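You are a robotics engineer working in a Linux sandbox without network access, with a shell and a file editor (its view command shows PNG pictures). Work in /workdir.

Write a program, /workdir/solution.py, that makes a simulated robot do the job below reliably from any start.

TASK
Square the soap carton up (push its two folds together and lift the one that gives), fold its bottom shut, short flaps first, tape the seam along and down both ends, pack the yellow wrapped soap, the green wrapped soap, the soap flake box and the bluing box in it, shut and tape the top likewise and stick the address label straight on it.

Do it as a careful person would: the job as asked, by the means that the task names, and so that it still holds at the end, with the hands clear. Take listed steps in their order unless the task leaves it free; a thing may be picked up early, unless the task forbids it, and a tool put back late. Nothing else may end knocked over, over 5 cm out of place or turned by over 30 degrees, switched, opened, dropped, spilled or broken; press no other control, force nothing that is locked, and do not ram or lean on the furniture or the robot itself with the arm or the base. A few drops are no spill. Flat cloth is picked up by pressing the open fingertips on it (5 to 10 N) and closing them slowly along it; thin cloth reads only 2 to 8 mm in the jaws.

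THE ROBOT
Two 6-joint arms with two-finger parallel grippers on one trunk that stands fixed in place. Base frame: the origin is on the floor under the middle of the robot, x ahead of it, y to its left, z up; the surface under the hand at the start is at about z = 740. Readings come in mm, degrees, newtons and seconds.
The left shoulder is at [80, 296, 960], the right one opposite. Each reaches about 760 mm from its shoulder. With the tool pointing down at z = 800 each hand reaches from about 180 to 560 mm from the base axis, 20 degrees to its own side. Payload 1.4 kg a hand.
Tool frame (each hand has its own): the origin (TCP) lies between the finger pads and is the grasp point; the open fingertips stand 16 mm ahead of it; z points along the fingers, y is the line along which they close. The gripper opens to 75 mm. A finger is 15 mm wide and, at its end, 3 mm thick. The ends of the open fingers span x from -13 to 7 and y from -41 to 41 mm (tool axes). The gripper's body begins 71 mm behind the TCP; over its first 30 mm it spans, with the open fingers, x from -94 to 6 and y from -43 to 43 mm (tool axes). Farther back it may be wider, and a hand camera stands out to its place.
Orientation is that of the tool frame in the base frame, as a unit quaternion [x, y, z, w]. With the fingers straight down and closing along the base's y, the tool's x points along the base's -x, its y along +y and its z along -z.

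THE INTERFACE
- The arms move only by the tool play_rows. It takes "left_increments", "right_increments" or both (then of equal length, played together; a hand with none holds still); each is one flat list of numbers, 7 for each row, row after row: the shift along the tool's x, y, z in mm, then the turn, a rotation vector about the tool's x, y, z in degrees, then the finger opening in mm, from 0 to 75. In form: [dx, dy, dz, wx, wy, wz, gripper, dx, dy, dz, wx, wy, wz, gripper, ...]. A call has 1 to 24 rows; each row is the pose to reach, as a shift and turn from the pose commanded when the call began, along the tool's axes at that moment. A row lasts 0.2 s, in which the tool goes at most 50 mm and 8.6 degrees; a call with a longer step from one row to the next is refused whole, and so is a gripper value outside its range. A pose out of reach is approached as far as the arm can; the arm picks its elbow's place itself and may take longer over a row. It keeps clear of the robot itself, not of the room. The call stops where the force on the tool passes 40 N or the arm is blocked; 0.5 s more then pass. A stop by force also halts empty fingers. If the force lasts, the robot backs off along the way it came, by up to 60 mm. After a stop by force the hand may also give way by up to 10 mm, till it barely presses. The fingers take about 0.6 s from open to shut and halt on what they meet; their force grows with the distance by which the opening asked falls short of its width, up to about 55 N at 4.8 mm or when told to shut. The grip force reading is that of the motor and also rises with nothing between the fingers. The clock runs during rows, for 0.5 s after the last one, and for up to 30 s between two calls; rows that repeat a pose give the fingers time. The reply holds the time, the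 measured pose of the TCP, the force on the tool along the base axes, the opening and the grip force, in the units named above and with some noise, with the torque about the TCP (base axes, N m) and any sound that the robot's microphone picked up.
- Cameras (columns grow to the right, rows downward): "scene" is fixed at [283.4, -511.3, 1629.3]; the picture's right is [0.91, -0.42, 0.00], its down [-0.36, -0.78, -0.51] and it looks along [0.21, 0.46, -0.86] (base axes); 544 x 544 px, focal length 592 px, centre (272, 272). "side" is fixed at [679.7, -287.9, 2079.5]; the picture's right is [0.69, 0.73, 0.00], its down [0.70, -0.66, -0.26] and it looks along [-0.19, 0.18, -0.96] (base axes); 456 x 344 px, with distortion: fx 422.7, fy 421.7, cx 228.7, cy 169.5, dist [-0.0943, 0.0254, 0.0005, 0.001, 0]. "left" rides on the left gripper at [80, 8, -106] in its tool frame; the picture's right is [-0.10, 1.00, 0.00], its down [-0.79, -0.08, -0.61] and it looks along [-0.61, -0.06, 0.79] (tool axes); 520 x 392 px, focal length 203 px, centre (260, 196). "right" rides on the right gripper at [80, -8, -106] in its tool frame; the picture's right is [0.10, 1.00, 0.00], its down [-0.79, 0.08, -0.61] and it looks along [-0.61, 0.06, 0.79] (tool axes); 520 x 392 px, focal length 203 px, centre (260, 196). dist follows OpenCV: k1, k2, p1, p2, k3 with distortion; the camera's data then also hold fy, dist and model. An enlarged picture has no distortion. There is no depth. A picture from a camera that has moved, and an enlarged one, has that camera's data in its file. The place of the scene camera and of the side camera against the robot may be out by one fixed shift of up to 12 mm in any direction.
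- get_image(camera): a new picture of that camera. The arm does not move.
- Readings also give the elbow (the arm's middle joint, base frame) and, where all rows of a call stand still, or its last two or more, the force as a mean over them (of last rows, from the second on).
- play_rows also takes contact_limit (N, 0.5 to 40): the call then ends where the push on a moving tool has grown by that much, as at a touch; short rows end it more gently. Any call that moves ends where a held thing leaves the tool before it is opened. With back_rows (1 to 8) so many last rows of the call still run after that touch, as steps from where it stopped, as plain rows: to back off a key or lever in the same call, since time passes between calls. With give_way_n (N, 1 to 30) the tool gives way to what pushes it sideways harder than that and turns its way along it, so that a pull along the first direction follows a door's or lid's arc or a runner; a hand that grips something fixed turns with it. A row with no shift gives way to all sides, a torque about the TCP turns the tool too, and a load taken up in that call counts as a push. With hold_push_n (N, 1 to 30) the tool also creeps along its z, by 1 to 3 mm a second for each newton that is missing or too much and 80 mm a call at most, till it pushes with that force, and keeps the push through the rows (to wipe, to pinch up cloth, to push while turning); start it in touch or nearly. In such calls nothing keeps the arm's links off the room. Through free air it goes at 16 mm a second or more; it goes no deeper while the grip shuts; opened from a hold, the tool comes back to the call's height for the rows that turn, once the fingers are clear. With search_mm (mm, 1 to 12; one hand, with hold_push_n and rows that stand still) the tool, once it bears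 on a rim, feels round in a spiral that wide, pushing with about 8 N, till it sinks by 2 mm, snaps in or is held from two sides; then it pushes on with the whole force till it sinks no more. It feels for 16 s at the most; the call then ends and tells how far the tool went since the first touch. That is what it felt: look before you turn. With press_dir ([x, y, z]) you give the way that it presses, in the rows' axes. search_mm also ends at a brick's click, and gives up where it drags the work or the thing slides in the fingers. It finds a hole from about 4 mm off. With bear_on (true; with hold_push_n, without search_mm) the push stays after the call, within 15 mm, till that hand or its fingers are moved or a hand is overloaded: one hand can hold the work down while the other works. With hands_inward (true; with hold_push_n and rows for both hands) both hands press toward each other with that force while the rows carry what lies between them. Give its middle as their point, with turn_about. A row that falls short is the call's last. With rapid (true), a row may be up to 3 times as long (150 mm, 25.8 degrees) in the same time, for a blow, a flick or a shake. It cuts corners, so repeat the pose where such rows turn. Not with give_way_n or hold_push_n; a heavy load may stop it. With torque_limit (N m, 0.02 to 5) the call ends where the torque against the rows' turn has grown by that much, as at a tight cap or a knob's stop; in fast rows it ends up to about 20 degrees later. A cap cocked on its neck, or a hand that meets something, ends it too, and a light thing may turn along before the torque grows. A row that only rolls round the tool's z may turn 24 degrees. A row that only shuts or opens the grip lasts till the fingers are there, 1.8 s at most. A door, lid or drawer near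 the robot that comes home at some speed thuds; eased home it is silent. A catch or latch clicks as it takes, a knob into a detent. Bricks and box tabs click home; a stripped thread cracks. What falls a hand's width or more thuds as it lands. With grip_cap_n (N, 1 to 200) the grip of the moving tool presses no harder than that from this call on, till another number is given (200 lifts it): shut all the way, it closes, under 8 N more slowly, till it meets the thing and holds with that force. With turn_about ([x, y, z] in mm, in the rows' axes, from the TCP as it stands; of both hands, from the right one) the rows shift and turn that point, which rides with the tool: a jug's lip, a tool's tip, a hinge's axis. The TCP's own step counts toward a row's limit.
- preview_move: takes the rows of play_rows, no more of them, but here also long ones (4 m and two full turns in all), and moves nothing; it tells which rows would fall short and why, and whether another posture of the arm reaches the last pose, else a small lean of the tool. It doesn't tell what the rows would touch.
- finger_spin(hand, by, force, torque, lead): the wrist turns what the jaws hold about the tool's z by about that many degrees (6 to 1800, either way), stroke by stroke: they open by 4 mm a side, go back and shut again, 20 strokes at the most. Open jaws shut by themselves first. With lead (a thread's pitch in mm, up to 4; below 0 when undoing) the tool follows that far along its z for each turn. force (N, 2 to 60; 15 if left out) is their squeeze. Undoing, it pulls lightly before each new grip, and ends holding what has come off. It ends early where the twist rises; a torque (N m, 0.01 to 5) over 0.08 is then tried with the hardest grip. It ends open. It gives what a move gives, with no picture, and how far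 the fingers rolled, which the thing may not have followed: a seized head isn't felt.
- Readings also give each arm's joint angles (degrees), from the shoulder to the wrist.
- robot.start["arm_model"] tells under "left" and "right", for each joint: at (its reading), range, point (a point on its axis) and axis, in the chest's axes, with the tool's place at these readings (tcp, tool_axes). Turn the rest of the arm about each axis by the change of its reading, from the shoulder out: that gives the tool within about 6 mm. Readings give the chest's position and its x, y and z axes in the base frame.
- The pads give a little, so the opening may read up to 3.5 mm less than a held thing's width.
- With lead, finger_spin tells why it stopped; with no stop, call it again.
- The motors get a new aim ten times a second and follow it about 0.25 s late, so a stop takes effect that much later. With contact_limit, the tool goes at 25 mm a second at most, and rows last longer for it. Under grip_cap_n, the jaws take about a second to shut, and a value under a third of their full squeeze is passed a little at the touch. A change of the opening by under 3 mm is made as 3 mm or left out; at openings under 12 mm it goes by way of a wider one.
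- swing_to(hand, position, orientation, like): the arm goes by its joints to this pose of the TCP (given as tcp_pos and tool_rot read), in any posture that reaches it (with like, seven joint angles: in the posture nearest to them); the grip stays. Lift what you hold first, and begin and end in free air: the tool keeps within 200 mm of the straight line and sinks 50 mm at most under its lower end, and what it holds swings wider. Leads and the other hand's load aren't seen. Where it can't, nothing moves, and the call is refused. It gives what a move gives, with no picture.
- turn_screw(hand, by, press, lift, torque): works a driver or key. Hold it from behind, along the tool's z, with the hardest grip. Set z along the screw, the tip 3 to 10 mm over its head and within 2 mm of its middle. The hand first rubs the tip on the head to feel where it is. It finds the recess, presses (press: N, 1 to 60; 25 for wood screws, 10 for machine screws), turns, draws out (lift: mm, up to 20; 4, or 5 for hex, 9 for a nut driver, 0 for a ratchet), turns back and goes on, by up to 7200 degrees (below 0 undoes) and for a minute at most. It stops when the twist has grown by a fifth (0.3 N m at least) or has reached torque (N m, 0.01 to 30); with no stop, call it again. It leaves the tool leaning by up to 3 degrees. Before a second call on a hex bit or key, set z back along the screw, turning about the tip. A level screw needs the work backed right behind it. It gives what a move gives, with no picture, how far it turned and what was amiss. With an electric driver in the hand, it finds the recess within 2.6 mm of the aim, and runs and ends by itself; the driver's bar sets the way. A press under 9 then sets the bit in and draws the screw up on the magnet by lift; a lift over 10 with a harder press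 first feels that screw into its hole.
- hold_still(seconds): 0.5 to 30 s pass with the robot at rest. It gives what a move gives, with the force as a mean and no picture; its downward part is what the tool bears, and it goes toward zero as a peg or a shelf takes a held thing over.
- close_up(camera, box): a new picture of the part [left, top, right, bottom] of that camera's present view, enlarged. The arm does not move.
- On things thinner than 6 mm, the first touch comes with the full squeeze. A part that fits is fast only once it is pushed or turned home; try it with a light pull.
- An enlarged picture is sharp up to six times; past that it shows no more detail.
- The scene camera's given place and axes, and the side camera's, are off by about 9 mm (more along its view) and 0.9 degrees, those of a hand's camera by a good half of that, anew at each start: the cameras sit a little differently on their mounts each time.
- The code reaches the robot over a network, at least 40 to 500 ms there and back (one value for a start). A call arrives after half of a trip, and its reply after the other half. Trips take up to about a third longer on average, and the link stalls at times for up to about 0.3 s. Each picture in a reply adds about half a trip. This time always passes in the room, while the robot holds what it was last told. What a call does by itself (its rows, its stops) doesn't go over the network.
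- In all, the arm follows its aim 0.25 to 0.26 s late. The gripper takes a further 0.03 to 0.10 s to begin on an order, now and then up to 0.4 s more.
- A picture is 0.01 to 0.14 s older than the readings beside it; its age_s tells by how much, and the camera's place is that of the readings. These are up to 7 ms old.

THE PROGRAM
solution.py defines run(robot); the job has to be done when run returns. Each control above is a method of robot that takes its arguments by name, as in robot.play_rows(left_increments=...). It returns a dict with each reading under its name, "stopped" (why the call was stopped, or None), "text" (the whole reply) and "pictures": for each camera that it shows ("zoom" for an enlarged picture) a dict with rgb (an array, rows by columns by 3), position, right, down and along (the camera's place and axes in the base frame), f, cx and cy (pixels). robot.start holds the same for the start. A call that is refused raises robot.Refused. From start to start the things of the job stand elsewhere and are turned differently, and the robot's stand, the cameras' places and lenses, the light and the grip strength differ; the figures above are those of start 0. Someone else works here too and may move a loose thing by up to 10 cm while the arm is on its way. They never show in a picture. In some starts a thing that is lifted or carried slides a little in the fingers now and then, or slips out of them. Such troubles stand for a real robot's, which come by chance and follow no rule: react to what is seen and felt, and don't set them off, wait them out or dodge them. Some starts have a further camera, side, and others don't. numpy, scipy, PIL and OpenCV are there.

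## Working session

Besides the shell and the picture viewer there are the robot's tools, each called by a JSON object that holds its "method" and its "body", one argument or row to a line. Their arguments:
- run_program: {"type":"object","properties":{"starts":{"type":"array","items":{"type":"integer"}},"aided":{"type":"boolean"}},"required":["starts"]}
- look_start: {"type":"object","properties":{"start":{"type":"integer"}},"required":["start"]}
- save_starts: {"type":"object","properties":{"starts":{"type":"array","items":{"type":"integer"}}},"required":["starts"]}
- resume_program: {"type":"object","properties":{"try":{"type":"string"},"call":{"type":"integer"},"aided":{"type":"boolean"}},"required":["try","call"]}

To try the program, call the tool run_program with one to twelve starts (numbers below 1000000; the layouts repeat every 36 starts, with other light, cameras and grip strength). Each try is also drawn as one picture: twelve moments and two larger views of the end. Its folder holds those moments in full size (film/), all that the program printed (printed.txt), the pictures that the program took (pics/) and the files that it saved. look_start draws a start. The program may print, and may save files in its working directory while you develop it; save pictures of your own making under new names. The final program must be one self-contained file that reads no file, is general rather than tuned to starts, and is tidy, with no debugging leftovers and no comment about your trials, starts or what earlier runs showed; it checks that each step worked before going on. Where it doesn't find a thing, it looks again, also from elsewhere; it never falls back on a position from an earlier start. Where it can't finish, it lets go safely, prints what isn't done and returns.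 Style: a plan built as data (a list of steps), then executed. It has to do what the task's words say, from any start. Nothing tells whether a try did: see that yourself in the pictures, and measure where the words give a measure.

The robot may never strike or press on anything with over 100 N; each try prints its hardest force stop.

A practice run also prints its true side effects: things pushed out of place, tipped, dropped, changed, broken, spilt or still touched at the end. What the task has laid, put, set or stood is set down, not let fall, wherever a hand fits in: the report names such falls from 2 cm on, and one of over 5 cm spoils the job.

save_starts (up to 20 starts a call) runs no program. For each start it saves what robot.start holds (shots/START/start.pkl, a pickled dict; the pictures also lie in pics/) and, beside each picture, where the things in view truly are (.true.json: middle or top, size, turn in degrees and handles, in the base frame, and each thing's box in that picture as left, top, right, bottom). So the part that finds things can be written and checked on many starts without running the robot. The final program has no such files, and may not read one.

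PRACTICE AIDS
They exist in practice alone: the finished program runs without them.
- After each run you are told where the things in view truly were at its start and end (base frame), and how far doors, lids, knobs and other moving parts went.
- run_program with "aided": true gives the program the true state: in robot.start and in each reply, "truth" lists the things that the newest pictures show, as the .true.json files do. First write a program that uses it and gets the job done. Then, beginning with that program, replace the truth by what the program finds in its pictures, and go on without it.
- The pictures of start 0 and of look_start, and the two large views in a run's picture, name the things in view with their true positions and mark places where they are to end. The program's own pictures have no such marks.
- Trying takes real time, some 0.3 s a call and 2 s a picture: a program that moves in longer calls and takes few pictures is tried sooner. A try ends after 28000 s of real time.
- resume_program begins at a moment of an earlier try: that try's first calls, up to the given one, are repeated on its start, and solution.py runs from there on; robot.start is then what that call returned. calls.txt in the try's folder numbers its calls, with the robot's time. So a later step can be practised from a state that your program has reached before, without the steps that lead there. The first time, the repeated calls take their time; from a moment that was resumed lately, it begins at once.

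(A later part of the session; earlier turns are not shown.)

```bash
cd /workdir; ls; ls dev dev/jobs; wc -l src/*.py; cat dev/cache.py; cat dev/dry.py; ls runs 2>/dev/null | tail -5
```

```text
__pycache__
dev
last
mk
pics
runs
shots
solution.py
src
src_old
start0
dev:
007_start0.free
007_start0.trk
007_start21.free
007_start21.trk
ba.py
ba2.py
ba3.py
c1.py
c2.py
c3.py
c4.py
c5.py
c6.py
c7.py
c8.py
c9.py
cache.py
cal
ck
ck_old
dbg.py
dbg_old.py
dry.py
dry19.pkl
dry31.pkl
dry4.pkl
e1.py
e10.py
e11.py
e12.py
e13.py
e14.py
e15.py
e16.py
e17.py
e18.py
e19.py
e2.py
e20.py
e21.py
e22.py
e23.py
e24.py
e25.py
e26.py
e27.py
e28.py
e29.py
e3.py
e30.py
e31.py
e32.py
e33.py
e34.py
e35.py
e36.py
e37.py
e38.py
e39.py
e4.py
e40.py
e41.py
e5.py
e6.py
e7.py
e8.py
e9.py
ed.py
f1.py
fl.py
fl2.py
g1.py
g2.py
g3.py
g4.py
g5.py
g6.py
jobs
k.py
k2.py
k3.py
k4.py
k5.py
kin.py
lb.py
lg
lib.py
lib0.py
log.txt
m0.png
m1.png
m2.png
map.py
mont.py
o1.py
o1.txt
o2.py
o2.txt
o3.py
o5.py
o6.py
opt.py
opt0.py
p1.py
p2.py
p3.py
p4.py
p5.py
p6.py
s1.py
s2.py
smoke.py
sq.py
sv
t.png
t1.py
t2.png
t2.py
tile.py
tips.py
tn.py
tp.py
truth.py
v1.py
v2.py
v3.py
v4.py
v5.py
vlib.py
x1.py
x2.py
x3.py

dev/jobs:
0.pkl
1.pkl
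15.pkl
19.pkl
2.pkl
23.pkl
29.pkl
3.pkl
30.pkl
31.pkl
32.pkl
4.pkl
   170 src/a_base.py
    68 src/b_shape.py
   238 src/c_calib.py
   165 src/d_rig.py
   183 src/e_plan.py
    52 src/f_carton.py
    20 src/g_gun.py
   166 src/h_see.py
   215 src/i_things.py
   193 src/j_job.py
   206 src/k_goods.py
   190 src/l_square.py
   137 src/m_turn.py
   187 src/n_flaps.py
   227 src/o_tape.py
    82 src/p_label.py
    91 src/y_run.py
  2590 total
# builds dev/jobs/<layout>.pkl from the newest survey of each start
import sys
exec(open('/workdir/dev/lib.py').read())
os.makedirs('dev/jobs',exist_ok=True)
for f in sorted(glob.glob('runs/*/survey.pkl')):
    s=int(f.split('_start')[1].split('/')[0]); out='dev/jobs/%d.pkl'%(s%36)
    if os.path.exists(out) or int(f[5:8])<57: continue
    V=[unplain(v) for v in pickle.load(open(f,'rb'))['views']]
    W=level_grid(np.arange(330,640,10.),np.arange(-450,250,10.),TABLE)
    for cam in CAMERAS:
        c=np.median(np.vstack([chroma(v.sample(v.rgb,W))[v.sees(W)] for v in V if v.camera==cam]),0)-WOOD
        for v in V:
            if v.camera==cam: v.cast=c
    job=Job.__new__(Job); job.holding={}
    table=job.table=Table(V); job.goods={n:find_good(V,table,n)[0] for n in GOODS}; job.feeder=find_label(V,table)[0]; job.gun=job.gun_home=find_gun(V,table)[0]
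    job.carton=Carton(find_flat(V,table)[0],2.0); job.clutter=table.clutter(V,[b for bs in job.things().values() for b in bs])
    pdump(out,job.__dict__); print(s,table.near,table.left,job.carton.front().p,job.gun.p,heading(job.gun.R[:,0]),flush=True)
import sys
exec(open('/workdir/dev/lib.py').read())
V=int(os.environ.get('V',0)); DEV.notes=False; DEV.now=0
_log=log
def log(*a):
    if V: _log(*a)
def where(): return '/'.join('%s:%d'%(f.name,f.lineno) for f in traceback.extract_stack() if f.filename[-14:-3].count('_') and f.filename.startswith('/workdir/src') and 'd_rig' not in f.filename)[-34:]
class Fake:
    class Refused(Exception): pass
    def __init__(s):
        s.P={'left':Pose((317,235,1004),DOWN),'right':Pose((271,-17,958),DOWN)}; s.g={h:75. for h in HANDS}; s.t=0; s.job=None; s.pics=0; s.bad={}
        s.start=s.reply(); s.start['pictures']={'scene':dict(rgb=np.zeros((8,8,3),np.uint8),f=1,cx=1,cy=1,position=(0,0,0),right=(1,0,0),down=(0,1,0),along=(0,0,1))}
    def reply(s):
        r=dict(time_s=s.t,stopped=None,text='heard: rip\n' if s.job and s.job.holding.get('right',(0,))[0]=='gun' else '',pictures={})
        if r['text'] and 'rip' in s.job.rig.heard and s.job.rig.aim['right'].p[2]>1 and getattr(s,'cut',0): r['text']='heard: snap'
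        for h in HANDS:
            r[h+'_tcp_pos']=s.P[h].p; r[h+'_tool_rot']=Rotation.from_matrix(s.P[h].R).as_quat(); r[h+'_ft_force']=(0,0,0); r[h+'_joint angles']=[0]*7
            o=s.g[h]
            if o==0 and s.job:
                j=s.job; p=s.P[h].p
                if h in j.holding: n=j.holding[h][0]; o=21.8 if n=='gun' else .4 if n=='label' else GOODS[n][1][1]
                elif any(np.linalg.norm(g.pose.p-p)<40 for g in j.goods.values()): o=min(j.goods.values(),key=lambda g:np.linalg.norm(g.pose.p-p)).size[1]
                elif np.linalg.norm(j.gun((-205,30,0))-p)<50: o=21.8
                elif s.what.endswith('long flap'): o=2.6
                elif 'label' in s.what: o=.4
            r[h+'_opening']=o
        return r
    def flag(s,k,v): s.bad[k]=min(s.bad.get(k,99),round(v))
    def play_rows(s,**k):
        rows={h:np.reshape(k[h+'_increments'],(-1,7)) for h in HANDS if h+'_increments' in k}; P0=dict(s.P); j=s.job
        for i in range(len(next(iter(rows.values())))):
            for h,r in rows.items():
                P=P0[h]@Pose(r[i,:3],turn(r[i,3:6])); a,b=s.P[h].gap(P); assert a<50.01 and b<8.61,(a,b); s.P[h]=P; s.g[h]=r[i,6]
            s.t+=.2
            if not j.carton: continue
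            B={}
            for h in HANDS:
                P=j.rig.to_true(h,s.P[h]); q=inverse(h,P); B[h]=np.vstack([hand_balls(h,P,round(s.g[h]),q),placed(P,j.rig.held[h])])
                if h in rows:
                    room=j.rig.room(h,s.P[h])
                    if room<1: s.flag('limit %s J%d'%(h[0],1+np.minimum(q-SAFE_RANGE[:,0],SAFE_RANGE[:,1]-q).argmin()),room)
                    for n,bl in dict(j.things(),clutter=j.clutter,robot=ROBOT).items():
                        if n=='carton': continue
                        c=clearances(B[h],bl)
                        if c.min()<3 and not (c.argmin()<len(FINGER_BALLS)*2 and (n[:6] in s.what or n=='gun' and 'tape' in s.what or n=='feeder' and 'label' in s.what or n in GOODS and s.what=='make room')): s.flag('%s~%s'%(h[0],n[:7])+('(%d)@%s'%(c.argmin()-2*len(FINGER_BALLS),where()) if V else ''),c.min())
            d=balls_apart(B['left'],B['right']).min()
            if d<10: s.flag('arms',d)
        s.t+=1.0; return s.reply()
    def hold_still(s,seconds): s.t+=seconds; return s.reply()
def survey_stub(job):
    job.__dict__.update(pload('dev/jobs/%d.pkl'%LAYOUT)); 
    for h in HANDS: job.rig.robot.P[h]=forward(h,SURVEY[h][-1])
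    job.rig.reply=job.rig.robot.reply()
    for h in HANDS: job.rig.told[h]=job.rig.read(h); job.rig.aim[h]=job.rig.pose(h); job.rig.led[h]=inverse(h,job.rig.aim[h])
def see_carton(job,*f,**k): job.rig.robot.pics+=3; return 0
def see_close(job,model,guess,size,hand): job.rig.robot.pics+=2; return guess

def tape_shows(job): return True
def check_stub(job): stand_back(job)
def dev_gun(job,tag): job.rig.robot.cut=tag=='bottom'
def dev_note(job,tag): pass
_tune=tune
def tune(*a,**k):
    x,left=_tune(*a,**k); who=sys._getframe(1).f_code.co_qualname.split('.')[0]
    if left>6 and who!='PickPlan': robot.flag('strain '+who,-left)
    return x,left
for LAYOUT in [int(a) for a in sys.argv[1:]] or sorted(int(os.path.basename(f)[:-4]) for f in glob.glob('dev/jobs/*.pkl')):
    robot=Fake(); job=robot.job=Job(robot); out=[]; c0=time.process_time()
    for what,step,*args in PLAN[:int(os.environ.get("N",99))]:
        robot.what=what; robot.bad={}; t0=robot.t; c1=time.process_time(); log('---',what)
        try: {survey:survey_stub,check_label:check_stub}.get(step,step)(job,*args)
        except Trouble as e: pdump('dev/dry%d.pkl'%LAYOUT,job,robot); out.append('   TROUBLE %s: %s %s'%(what,e,[f.name for f in traceback.extract_tb(e.__traceback__)][1:])); break
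        finally:
            if robot.bad: out.append('   %s: %s'%(what,robot.bad))
        log('    t %.0f cpu %.1f'%(robot.t-t0,time.process_time()-c1))
    print('layout',LAYOUT,'sim %.0f s, %d pics, cpu %.0f'%(robot.t,robot.pics,time.process_time()-c0)); print('\n'.join(out),flush=True)
070_start63
070_start64
070_start69
070_start70
070_start71
```

```bash
cd /workdir; cat dev/lg; cat dev/opt.py; cat mk
```

```text
#!/bin/bash
# dev/lg RUN START [from-regex] : compact log
f=/workdir/runs/$1_start$2/log.txt
sed -n "/${3:-.}/,\$p" $f | grep -v "^   plan\|^  drag " | sed 's/  */ /g; s/\[ /[/g; s/\. / /g; s/\.\]/]/g' | cut -c1-${W:-210}
DEV.stop_on_trouble = 5
#!/bin/sh
cd /workdir; cat src/[a-y]_*.py dev/dbg.py "$@" > solution.py; python3 -m py_compile solution.py; date +%T
```

```bash
cd /workdir; export OMP_NUM_THREADS=1 OPENBLAS_NUM_THREADS=1; for s in 54 56 57 58 60 61 62 63 64 69 70 71; do echo "== $s"; grep -c . runs/070_start$s/log.txt; grep -i "trouble\|DONE" runs/070_start$s/log.txt | cut -c1-150; done; (python3 dev/cache.py > dev/cache.out 2>&1; (python3 dev/dry.py $(seq 0 2 35) > dev/dryA.out 2>&1 &  python3 dev/dry.py $(seq 1 2 35) > dev/dryB.out 2>&1; wait) ) > /dev/null 2>&1 &
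cat src/a_base.py src/b_shape.py
```

```text
== 54
5
DONE 0 find the things call 20 t=53.3 real 221 cpu 37
== 56
5
DONE 0 find the things call 20 t=54.4 real 234 cpu 41
== 57
5
DONE 0 find the things call 20 t=52.2 real 225 cpu 37
== 58
5
DONE 0 find the things call 20 t=56.2 real 241 cpu 37
== 60
5
DONE 0 find the things call 20 t=56.2 real 243 cpu 38
== 61
5
DONE 0 find the things call 20 t=58.0 real 234 cpu 36
== 62
5
DONE 0 find the things call 20 t=57.6 real 261 cpu 43
== 63
5
DONE 0 find the things call 20 t=52.3 real 230 cpu 36
== 64
5
DONE 0 find the things call 20 t=56.7 real 214 cpu 38
== 69
5
DONE 0 find the things call 20 t=54.4 real 258 cpu 40
== 70
5
DONE 0 find the things call 20 t=53.4 real 232 cpu 37
== 71
5
DONE 0 find the things call 20 t=61.2 real 254 cpu 41
import functools
import itertools
import math
import re

import cv2
import numpy as np
from scipy.spatial.distance import cdist
from scipy.spatial.transform import Rotation

HANDS = ("left", "right")
CAMERAS = ("scene", *HANDS)
OTHER = {"left": "right", "right": "left"}
TABLE = 740.0


# ---------------------------------------------------------------- geometry

def vec(*values):
    return np.array(values, float)


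def unit(v):
    return np.asarray(v, float) / np.linalg.norm(v)


def turn(rotvec):
    """Rotation matrix of a rotation vector in degrees."""
    return cv2.Rodrigues(np.radians(np.asarray(rotvec, float)))[0]


def turn_of(matrix):
    return np.degrees(Rotation.from_matrix(matrix).as_rotvec())


def cos(angle):
    return math.cos(math.radians(angle))


def sin(angle):
    return math.sin(math.radians(angle))


def rx(a):
    return np.array([[1, 0, 0], [0, cos(a), -sin(a)], [0, sin(a), cos(a)]])


def ry(a):
    return np.array([[cos(a), 0, sin(a)], [0, 1, 0], [-sin(a), 0, cos(a)]])


def rz(a):
    return np.array([[cos(a), -sin(a), 0], [sin(a), cos(a), 0], [0, 0, 1]])


def heading(v):
    return math.degrees(math.atan2(v[1], v[0]))


def wrap(angle, period=360.0):
    return (angle + period / 2) % period - period / 2


def tool_axes(z, x):
    """Tool frame with the fingers along z and its x as near to x as can be."""
    z = unit(z)
    x = unit(np.asarray(x, float) - z * np.dot(z, x))
    return np.column_stack([x, np.cross(z, x), z])


DOWN = ry(180)
UP = vec(0, 0, 1)


class Pose:
    """A place p and axes R; pose @ pose chains, pose(points) maps points."""

    def __init__(self, p=(0, 0, 0), R=np.eye(3)):
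        self.p, self.R = np.array(p, float), np.array(R, float)

    def __matmul__(self, other):
        return Pose(self(other.p), self.R @ other.R)

    def __call__(self, points):
        return np.asarray(points, float) @ self.R.T + self.p

    def inv(self):
        return Pose(-self.R.T @ self.p, self.R.T)

    def shifted(self, shift):
        return Pose(self.p + shift, self.R)

    def backed(self, distance):
        return self.shifted(-distance * self.R[:, 2])

    def towards(self, other, share):
        twist = turn_of(self.R.T @ other.R)
        return Pose(self.p + share * (other.p - self.p), self.R @ turn(share * twist))

    def gap(self, other):
        return np.linalg.norm(other.p - self.p), np.linalg.norm(turn_of(self.R.T @ other.R))


# ---------------------------------------------------------------- the arms

SIDE = {"left": -1, "right": 1}
SAFE_RANGE = np.array([[-100, 120], [-60, 110], [32, 168], [-86, 86], [5, 175], [-116, 116.0]])
UPPER_ARM, FOREARM, WRIST = vec(0, 0, 264), vec(-60, 0, 245), vec(0, 0, 73.9)
WRIST_TO_TCP = vec(44, 0, 166.4)


def arm_base(hand):
    return vec(60, -300 * SIDE[hand], 960)


def arm_frames(hand, q):
    """Frames of upper arm, forearm, wrist link and tool for six joint angles."""
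    s = SIDE[hand]
    upper = Pose(arm_base(hand), rz(s * q[0])) @ Pose((20, 0, 0), ry(q[1]))
    fore = upper @ Pose(UPPER_ARM, ry(q[2]))
    wrist = fore @ Pose(FOREARM, ry(q[3]))
    tool = wrist @ Pose(WRIST, rx(s * (q[4] - 90)) @ rz(s * q[5])) @ Pose(WRIST_TO_TCP)
    return upper, fore, wrist, tool


def forward(hand, q):
    return arm_frames(hand, q)[-1]


def inverse(hand, pose):
    """Joint angles for a tool pose; too far away, the elbow angle comes out too small."""
    s = SIDE[hand]
    centre = pose(-WRIST_TO_TCP) - arm_base(hand)
    yaw = heading(centre)
    local = rz(-yaw) @ pose.R
    lean = math.degrees(math.asin(min(1, max(-1, -local[1, 2]))))
    pitch = wrap(heading(local[[2, 0], 2]) - 135) + 135
    roll = heading(((ry(pitch) @ rx(lean)).T @ local)[:, 0])
    out = math.hypot(centre[0], centre[1]) - 20 - WRIST[2] * sin(pitch)
    up = centre[2] - WRIST[2] * cos(pitch)
    a, b = UPPER_ARM[2], math.hypot(FOREARM[0], FOREARM[2])
    bend_cos = (out ** 2 + up ** 2 - a * a - b * b) / (2 * a * b)
    bend = math.degrees(math.acos(min(1, max(-1, bend_cos))))
    shoulder = heading((up, out)) - heading((a + b * cos(bend), b * sin(bend)))
    elbow = bend + heading((FOREARM[2], -FOREARM[0])) - 100 * max(0.0, bend_cos - 1)
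    return vec(s * yaw, shoulder, elbow, pitch - shoulder - elbow, 90 + s * lean, s * roll)


def sag(q):
    """How far the joints give under the arm's own weight, beyond their readings."""
    pitch = q[1] + q[2] + q[3]
    hang = 0.9 * sin(pitch) * cos(q[4] - 90) + 0.5 * sin(pitch) - 0.22 * cos(pitch)
    lean = 0.5 * cos(pitch) * -sin(q[4] - 90)
    fore = 3.2 * sin(q[1] + q[2] - 14) + hang
    upper = 8.0 * sin(q[1]) + fore
    return vec(0, 0.04 * upper, 0.04 * fore, 0.45 * hang + 0.14 * np.tanh(hang / 0.05),
               0.45 * lean + 0.14 * np.tanh(lean / 0.05), 0)


FRICTION = vec(0.22, 0.52, 0.55, 0.38, 0.45, 0.42)
STIFFNESS = vec(80, 80, 80, 10, 10, 10)
TIP = vec(0, 0, 15)


def pushing(hand, pose, force, point=TIP):
    """The pose to command so that the soft arm stands at pose, exerting force at a tool point."""
    q = inverse(hand, pose)
    slopes = np.array([forward(hand, q + d)(point) - forward(hand, q - d)(point) for d in 0.5 * np.eye(6)])
    torques = np.degrees(slopes) @ np.asarray(force, float) / 1000
    return forward(hand, q + np.degrees(torques / STIFFNESS))

# ---------------------------------------------------------------- shapes and clearance

class Block:
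    """A block: the pose of its middle and its size along that pose's axes."""

    def __init__(self, pose, size):
        self.pose, self.size = pose, np.array(size, float)

    def corners(self):
        return self.pose(self.size / 2 * np.array([(x, y, z) for x in (-1, 1) for y in (-1, 1) for z in (-1, 1)]))

    def moved(self, pose):
        return Block(pose @ self.pose, self.size)

    def dots(self):
        """Balls without a radius, all over the block."""
        xs, ys, zs = (np.linspace(-s / 2, s / 2, 2 + int(s / 30)) for s in self.size)
        return placed(self.pose, np.array([(x, y, z, 0) for x in xs for y in ys for z in zs]))


def span(frame, xs, ys, zs):
    """The block between these bounds along the axes of a frame."""
    return Block(frame @ Pose(np.mean([xs, ys, zs], axis=1)), np.ptp([xs, ys, zs], axis=1))


FINGER_SECTIONS = ((12.5, 3, -9), (5, 4, -16), (-4, 6, -25), (-14, 8, -34), (-25, 13, -45), (-38, 19, -60), (-54, 26, -94))
FINGER_BALLS = np.array([[x, thick - r, z, r] for z, thick, back in FINGER_SECTIONS for r in [max(3.5, thick / 2)]
                         for x in np.linspace(8 - r, back + r, 2 + int((8 - back) / (2 * r + 12)))])
BODY_BALLS = np.array([[x, y, -75, 14] for x in (-80, -55, -30, -5) for y in (-30, 0, 30)]
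                      + [[-44, 0, z, 31] for z in (-105, -135, -170)]
                      + [[-80, 0, -100, 15], [88, 0, -121, 19]] + [[x, 0, -122, 6] for x in range(0, 70, 11)], float)
WRIST_BALLS = np.array([[0, 0, 0, 38], [0, 0, 40, 34], [-50, 0, 74, 34], [0, 0, 74, 34]], float)
ARM_BALLS = np.array([[-60, 0, z, 36] for z in (60, 110, 160, 205)] + [[0, 0, 0, 48]], float)
UPPER_BALLS = np.array([[0, 0, z, 46] for z in range(0, 264, 44)], float)
NOTHING = np.zeros((0, 4))


def placed(pose, balls):
    return np.column_stack([pose(balls[:, :3]), balls[:, 3]])


@functools.lru_cache(maxsize=None)
def gripper_balls(opening):
    finger = FINGER_BALLS + (0, opening / 2, 0, 0)
    return np.vstack([np.stack([finger, finger * (1, -1, 1, 1)], 1).reshape(-1, 4), BODY_BALLS])


def hand_balls(hand, pose, opening, q):
    """Balls (centre, radius) that cover fingers, gripper, camera and forearm; the fingertips come first."""
    _, fore, wrist, _ = arm_frames(hand, q)
    return np.vstack([placed(pose, gripper_balls(opening)), placed(wrist, WRIST_BALLS), placed(fore, ARM_BALLS)])


def clearances(balls, blocks):
    """For each ball, its distance from the nearest of the blocks."""
    places, axes, sizes = (np.array(v) for v in zip(*[(b.pose.p, b.pose.R, b.size) for b in blocks]))
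    excess = np.abs((balls[:, :3] - places[:, None]) @ axes) - sizes[:, None] / 2
    return (np.sqrt((np.maximum(excess, 0) ** 2).sum(2)) + np.minimum(excess.max(2), 0)).min(0) - balls[:, 3]


def balls_apart(a, b):
    return (cdist(a[:, :3], b[:, :3]) - b[:, 3]).min(1) - a[:, 3]


ROBOT = [Block(Pose((45, 0, 825)), (250, 880, 66)), Block(Pose((-30, 0, 1200)), (70, 70, 700)),
         Block(Pose((65, 300, 930)), (100, 100, 150)), Block(Pose((65, -300, 930)), (100, 100, 150))]
TABLE_TOP = Block(Pose((600, 0, TABLE - 50)), (800, 2000, 100))
```

```bash
cd /workdir; cat src/d_rig.py src/e_plan.py
```

```text
# ---------------------------------------------------------------- moving

class Trouble(Exception):
    """A step did not work out."""


def in_steps(start, goals, step, spin):
    """Rows of poses, by hand, through the goals, no more than step mm and spin degrees apart."""
    rows = []
    for goal in goals:
        far, turned = np.max([start[h].gap(goal[h]) for h in goal], axis=0)
        count = max(1, int(np.ceil(max(far / step, turned / spin) - 1e-6)))
        rows += [{h: start[h].towards(goal[h], (i + 1) / count) for h in goal} for i in range(count)]
        start = goal
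    return rows


class Rig:
    """The robot in true coordinates: corrects readings and commands by the calibration."""

    def __init__(self, robot):
        self.robot, self.reply = robot, robot.start
        self.offsets = {h: np.zeros(6) for h in HANDS}
        self.told = {h: self.read(h) for h in HANDS}
        self.aim = {h: self.pose(h) for h in HANDS}
        self.lead = {h: np.zeros(6) for h in HANDS}
        self.led = {h: inverse(h, self.aim[h]) for h in HANDS}
        self.grip = {h: float(np.clip(round(self.opening(h)), 0, 75)) for h in HANDS}
        self.nominal_mounts = {h: Pose((80, -8 * SIDE[h], -106), tool_axes(
            (-0.6097, 0.0597 * SIDE[h], 0.7902), (0.0974 * SIDE[h], 0.9953, 0))) for h in HANDS}
        self.mounts = dict(self.nominal_mounts)
        self.scene = View(robot.start["pictures"]["scene"], "scene")
        self.casts = dict.fromkeys(CAMERAS, np.zeros(3))
        self.held, self.unsure, self.heard = dict.fromkeys(HANDS, NOTHING), set(), []

    def read(self, hand):
        return Pose(self.reply[hand + "_tcp_pos"], Rotation.from_quat(self.reply[hand + "_tool_rot"]).as_matrix())

    def opening(self, hand):
        return self.reply[hand + "_opening"]

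    def to_true(self, hand, pose):
        q = inverse(hand, pose)
        return forward(hand, q + sag(q) + self.offsets[hand])

    def pose(self, hand):
        return self.to_true(hand, self.read(hand))

    def room(self, hand, pose):
        """Degrees that the joints have left to their ends at this pose."""
        q = inverse(hand, pose) - self.offsets[hand]
        return min((q - SAFE_RANGE[:, 0]).min(), (SAFE_RANGE[:, 1] - q).min())

    def adopt(self, calibration):
        self.offsets, self.mounts = calibration["offsets"], calibration["mounts"]
        self.scene.pose = nudged(self.scene.told, calibration["scene"])
        self.aim = {h: forward(h, self.led[h] + self.offsets[h]) for h in HANDS}

    def balls(self, hand):
        """Balls that cover the whole arm as it stands, with what it holds."""
        pose = self.pose(hand)
        q = inverse(hand, pose)
        return np.vstack([hand_balls(hand, pose, round(self.opening(hand)), q),
                          placed(arm_frames(hand, q)[0], UPPER_BALLS), placed(pose, self.held[hand])])

    def look(self, camera, box=None):
        if box is None:
            picture = self.robot.get_image(camera=camera)["pictures"][camera]
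        else:
            picture = self.robot.close_up(camera=camera, box=[int(v) for v in box])["pictures"]["zoom"]
        view = View(picture, camera, self.scene.pose)
        if camera in HANDS:
            tool = view.told @ self.nominal_mounts[camera].inv()
            view.joints = inverse(camera, tool)
            view.pose = self.to_true(camera, tool) @ self.mounts[camera]
        view.cast = self.casts[camera]
        view.mask_out(np.vstack([self.balls(h) for h in HANDS]))
        return view

    def look_at(self, place, size, cameras=CAMERAS):
        """Views of the space this wide around a place, from those of the cameras that have it before them."""
        views = []
        for camera in cameras:
            if camera in HANDS:
                pose, f, frame = self.pose(camera) @ self.mounts[camera], 203, vec(520, 392)
            else:
                pose, f, frame = self.scene.pose, self.scene.f, 2 * self.scene.centre
            local = pose.inv()(place)
            depth = max(local[2], 1)
            middle, half = frame / 2 + f * local[:2] / depth, frame / frame[1] * f * size / 2 / depth
            if local[2] > 40 and (np.abs(middle - frame / 2) < frame / 2 + 0.4 * half).all():
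                low = np.clip(middle - half, 0, frame - 2 * half)
                views.append(self.look(camera, (*low, *low + 2 * half) if half[1] < 0.4 * frame[1] else None))
        return views

    def command(self, hand, pose):
        """The pose to ask for, with the joints led on by as much as their friction holds them back."""
        q = inverse(hand, pose) - self.offsets[hand]
        self.lead[hand] = np.clip(self.lead[hand] + 2.5 * (q - self.led[hand]), -FRICTION, FRICTION)
        self.led[hand] = q
        return forward(hand, np.clip(q - sag(q) + self.lead[hand], SAFE_RANGE[:, 0], SAFE_RANGE[:, 1]))

    def follow(self, paths, grips=None, step=35.0, spin=7.0, rest=0, may_stop=False, **options):
        """Leads one or both hands through lists of poses in step."""
        grips = {h: float((grips or {}).get(h, self.grip[h])) for h in paths}
        goals = [{h: path[min(k, len(path) - 1)] for h, path in paths.items()}
                 for k in range(max(len(path) for path in paths.values()))]
        goals = in_steps(self.aim, goals, step, spin)
        rows = in_steps(self.told, [{h: self.command(h, goal[h]) for h in paths} for goal in goals], 49.5, 8.5)
        rows += [rows[-1]] * rest
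        self.grip.update(grips)
        for first in range(0, len(rows), 24):
            chunk, increments = rows[first:first + 24], {}
            for h in paths:
                shifts = [self.told[h].inv() @ row[h] for row in chunk]
                increments[h + "_increments"] = [float(v) for s in shifts for v in (*s.p, *turn_of(s.R), grips[h])]
            self.reply = self.robot.play_rows(**increments, **options)
            self.heard += re.findall(r"\w+", " ".join(re.findall(r"heard: (.*)", self.reply["text"])))
            short = re.search(r"(\w+) hand out of reach.*?row (\d+)", self.reply["text"])
            stopped = self.reply["stopped"] or short and short[0]
            if stopped: log('STOP', [l for l in self.reply["text"].split(chr(10)) if not l.startswith(('left_', 'right_', 'chest', 'time')) and 'allow a turn' not in l])  # DEV
            for h in paths:
                self.told[h], self.aim[h] = chunk[int(short[2]) - 1 if short else -1][h], goals[-1][h]
                dev_lag(self, h)  # DEV
                if stopped:
                    self.aim[h] = self.to_true(h, self.told[h])
                if self.reply["stopped"] or short and short[1] == h:
                    self.told[h], self.aim[h] = self.read(h), self.pose(h)
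                    self.unsure.add(h)
            if stopped and may_stop:
                return
            if stopped:
                raise Trouble(f"stopped: {stopped}")

    def both(self, pairs, **options):
        """Leads both hands through a list of poses by hand."""
        self.follow({h: [pair[h] for pair in pairs] for h in HANDS}, **options)

    def wait(self, seconds):
        self.reply = self.robot.hold_still(seconds=seconds)

    def resync(self, hand):
        """In free air: sets the commanded pose anew, which a call that ended early leaves in doubt."""
        self.aim[hand] = self.pose(hand)
        self.told[hand] = told = self.command(hand, self.aim[hand])
        self.reply = self.robot.swing_to(hand=hand, position=told.p.tolist(), like=self.reply[hand + "_joint angles"],
                                         orientation=Rotation.from_matrix(told.R).as_quat().tolist())
        self.unsure.discard(hand)

    def go(self, hand, *poses, grip=None, **options):
        self.follow({hand: poses}, None if grip is None else {hand: grip}, **options)

    def set_grip(self, hand, grip, rest=3, **options):
        self.go(hand, self.aim[hand], grip=grip, rest=rest, **options)

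    def settle(self, hand, goal, within=1.5, tries=3):
        """Moves the command on until the hand itself stands at the goal."""
        for _ in range(tries):
            at = self.pose(hand)
            far, turned = at.gap(goal)
            if far < within and turned < within:
                break
            aim = self.aim[hand]
            self.go(hand, Pose(aim.p + 0.9 * (goal.p - at.p), turn(0.9 * turn_of(goal.R @ at.R.T)) @ aim.R), rest=1)

# ---------------------------------------------------------------- choosing postures

class Stance:
    """Poses of one or both hands at one moment, with the work that their tips may touch.
    Poses that are only commanded, in order to press on something, need to clear nothing but the robot."""

    def __init__(self, poses, work=(), openings=None, held=(), commanded=False):
        self.poses, self.work, self.openings, self.held = poses, list(work), openings or {}, held
        self.others, self.commanded = [], commanded


COMFORT = vec(10, 10, 14, 10, 10, 12)


def strain(stance, obstacles):
    """How far joints and clearances fall short of what is comfortable; all zero if they don't."""
    parts, bodies = [], []
    for hand, pose in stance.poses.items():
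        q, opening = inverse(hand, pose), stance.openings.get(hand, 0)
        parts.append(1.5 * (COMFORT - np.minimum(q - SAFE_RANGE[:, 0], SAFE_RANGE[:, 1] - q)))
        bodies.append(hand_balls(hand, pose, opening, q))
        if stance.commanded:
            parts.append(12 - clearances(bodies[-1], ROBOT))
            continue
        behind_tips = np.linalg.norm(gripper_balls(opening)[:, [0, 2]] - (0, 15), axis=1)
        wanted = np.r_[np.clip(0.2 * behind_tips - 3, -3, 12), np.full(9, 15)]
        parts.append(wanted - clearances(bodies[-1], stance.work + [TABLE_TOP]))
        parts.append(14 - clearances(bodies[-1], obstacles + stance.others + ROBOT))
    if len(stance.held):
        parts.append(10 - clearances(stance.held, obstacles + ROBOT))
        bodies[-1] = np.vstack([bodies[-1], stance.held])
    if len(bodies) == 2:
        parts.append(25 - balls_apart(*bodies))
    return np.maximum(np.concatenate(parts), 0)


def worst(stances, obstacles):
    return max(strain(stance, obstacles).max() for stance in stances)


def minimise(residuals, x, rounds=14, longest=1.5):
    """Damped Gauss-Newton steps on the sum of squares; gives the numbers and their residuals."""
    now, damping = residuals(x), 1.0
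    for _ in range(rounds):
        slopes = np.array([residuals(x + d) - now for d in 0.02 * np.eye(len(x))]).T / 0.02
        for _ in range(5):
            step = np.linalg.solve(slopes.T @ slopes + damping * np.eye(len(x)), -slopes.T @ now)
            step *= min(1.0, longest / (np.abs(step).max() + 1e-9))
            after = residuals(x + step)
            if after @ after < now @ now:
                break
            damping, longest = 5 * damping, 0.6 * np.abs(step).max()
        else:
            break
        gain, x, now, damping = now @ now - after @ after, x + step, after, damping / 3
        if gain < 0.3 + 0.01 * (now @ now):
            break
    return x, now


def tune(stances_of, usual, leeway, obstacles=(), starts=()):
    """The numbers near the usual ones for which all stances are comfortable, and the worst strain left."""
    usual, leeway, best = np.array(usual, float), np.array(leeway, float), None

    def residuals(x):
        return np.concatenate([2 * x] + [strain(s, list(obstacles)) for s in stances_of(usual + leeway * x)])

    for first in (usual, *starts):
        x, left = minimise(residuals, (np.array(first) - usual) / leeway)
        if best is None or left @ left < best[0]:
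            best = left @ left, usual + leeway * x, left[len(x):].max()
        if best[2] < 3:
            break
    return best[1:]


def leaning(frame, toward, left, spin):
    """Fingers down in a frame, the hand spun about them and then leant along its x and y."""
    return frame.R @ turn((-left, toward, 0)) @ rz(spin) @ DOWN


# ---------------------------------------------------------------- ways through free air

class Space:
    """Tells which joint angles of one arm keep clear of blocks and of the other arm."""

    def __init__(self, rig, hand, blocks, other, opening, held):
        self.hand, self.blocks, self.other = hand, list(blocks) + ROBOT + [TABLE_TOP], other
        self.opening, self.held = opening, held
        self.low, self.high = (SAFE_RANGE + rig.offsets[hand][:, None] + (2, -2)).T
        self.ends = []

    def balls(self, q):
        pose = forward(self.hand, q)
        return np.vstack([hand_balls(self.hand, pose, self.opening, q), placed(pose, self.held)])

    def room(self, q):
        balls = self.balls(q)
        return min(clearances(balls, self.blocks).min(), balls_apart(balls, self.other).min() - 8)

    def free(self, q):
        """Well clear, or near an end of the way and no closer to things than that end is."""
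        return self.room(q) >= min([22] + [room - 1.5 + 0.7 * np.abs(q - end).max() for end, room in self.ends])

    def open_between(self, a, b):
        count = int(np.abs((b - a) * JOINT_REACH).sum() / 14) + 2
        return all(self.free(a + (b - a) * share) for share in (0.5 + 0.618 * np.arange(count)) % 1)

    def way(self, start, goal):
        """Joint angles from start to goal, by way of as few and as near postures as can be found."""
        self.ends = [(q, self.room(q)) for q in (start, goal)]
        if self.open_between(start, goal):
            return [start, goal]
        random = np.random.default_rng(0)
        trees = [[start]], [[goal]]
        for k in range(1500):
            mine, theirs = trees[k % 2], trees[1 - k % 2]
            stem = mine[random.integers(len(mine))]
            spread = random.choice([4, 10, 20]) * vec(0.7, 0.7, 0.7, 1.2, 1.2, 1.5)
            share = random.choice([0, 0.3, 0.5])
            q = np.clip(stem[-1] + share * (theirs[0][0] - stem[-1]) + random.normal(0, spread), self.low, self.high)
            if self.free(q) and self.open_between(stem[-1], q):
                mine.append(stem + [q])
                for branch in sorted(theirs, key=lambda b: np.abs(b[-1] - q).sum())[:2]:
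                    if self.open_between(q, branch[-1]):
                        return self.shortened((mine[-1] + branch[::-1])[::1 - 2 * (k % 2)])
        raise Trouble(f"no free way for the {self.hand} hand")

    def shortened(self, way):
        for _ in range(3):
            for i in range(len(way) - 2, 0, -1):
                if self.open_between(way[i - 1], way[i + 1]):
                    del way[i]
                    continue
                nearer = 0.6 * way[i] + 0.2 * (way[i - 1] + way[i + 1])
                if self.free(nearer) and all(self.open_between(nearer, way[j]) for j in (i - 1, i + 1)):
                    way[i] = nearer
        return way


JOINT_REACH = vec(6, 6, 5, 4, 3, 2)


def row_joints(hand, way, step):
    """Joint angles along a way, one row of motion apart."""
    rows = [way[0]]
    for a, b in zip(way, way[1:]):
        count = int(np.abs(b - a).max() / 0.8) + 1
        fine = [a + (b - a) * (i + 1) / count for i in range(count)]
        for q in fine[:-1]:
            far, turned = forward(hand, rows[-1]).gap(forward(hand, q))
            if far > 0.8 * step or turned > step / 7:
                rows.append(q)
        rows.append(b)
    return rows


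def travel(rig, goals, blocks, grips=None, step=44.0, rest=0):
    """Takes one or both hands through free air to their goals, together where that is safe."""
    grips = grips or {}
    for hand in rig.unsure & set(goals):
        rig.resync(hand)
    at = {h: inverse(h, rig.pose(h) if h not in goals else rig.aim[h]) for h in HANDS}
    spaces = {h: Space(rig, h, blocks, None, max(rig.grip[h], grips.get(h, 0)), rig.held[h]) for h in HANDS}
    ends = {h: inverse(h, goal) for h, goal in goals.items()}
    order = sorted(goals, key=lambda h: -balls_apart(spaces[h].balls(ends[h]), spaces[OTHER[h]].balls(at[OTHER[h]])).min())
    rows = {}
    for hand in order:
        if rig.room(hand, goals[hand]) < -2:
            raise Trouble(f"out of reach for the {hand} hand")
        spaces[hand].other = spaces[OTHER[hand]].balls(at[OTHER[hand]])
        rows[hand] = row_joints(hand, spaces[hand].way(at[hand], ends[hand]), step)
        at[hand] = ends[hand]
    if len(order) == 2:
        first, second = order
        for wait in range(0, len(rows[first]) + 3, 3):
            later = rows[second][:1] * wait + rows[second]
            pairs = [(rows[first][min(k, len(rows[first]) - 1)], q) for k, q in enumerate(later + later[-1:] * len(rows[first]))]
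            if all(balls_apart(spaces[first].balls(a), spaces[second].balls(b)).min() > 25 for a, b in pairs):
                break
        rows[second] = later
    rig.follow({h: [forward(h, q) for q in rows[h][1:]] for h in rows}, grips, step=49, spin=8.4, rest=rest)
```

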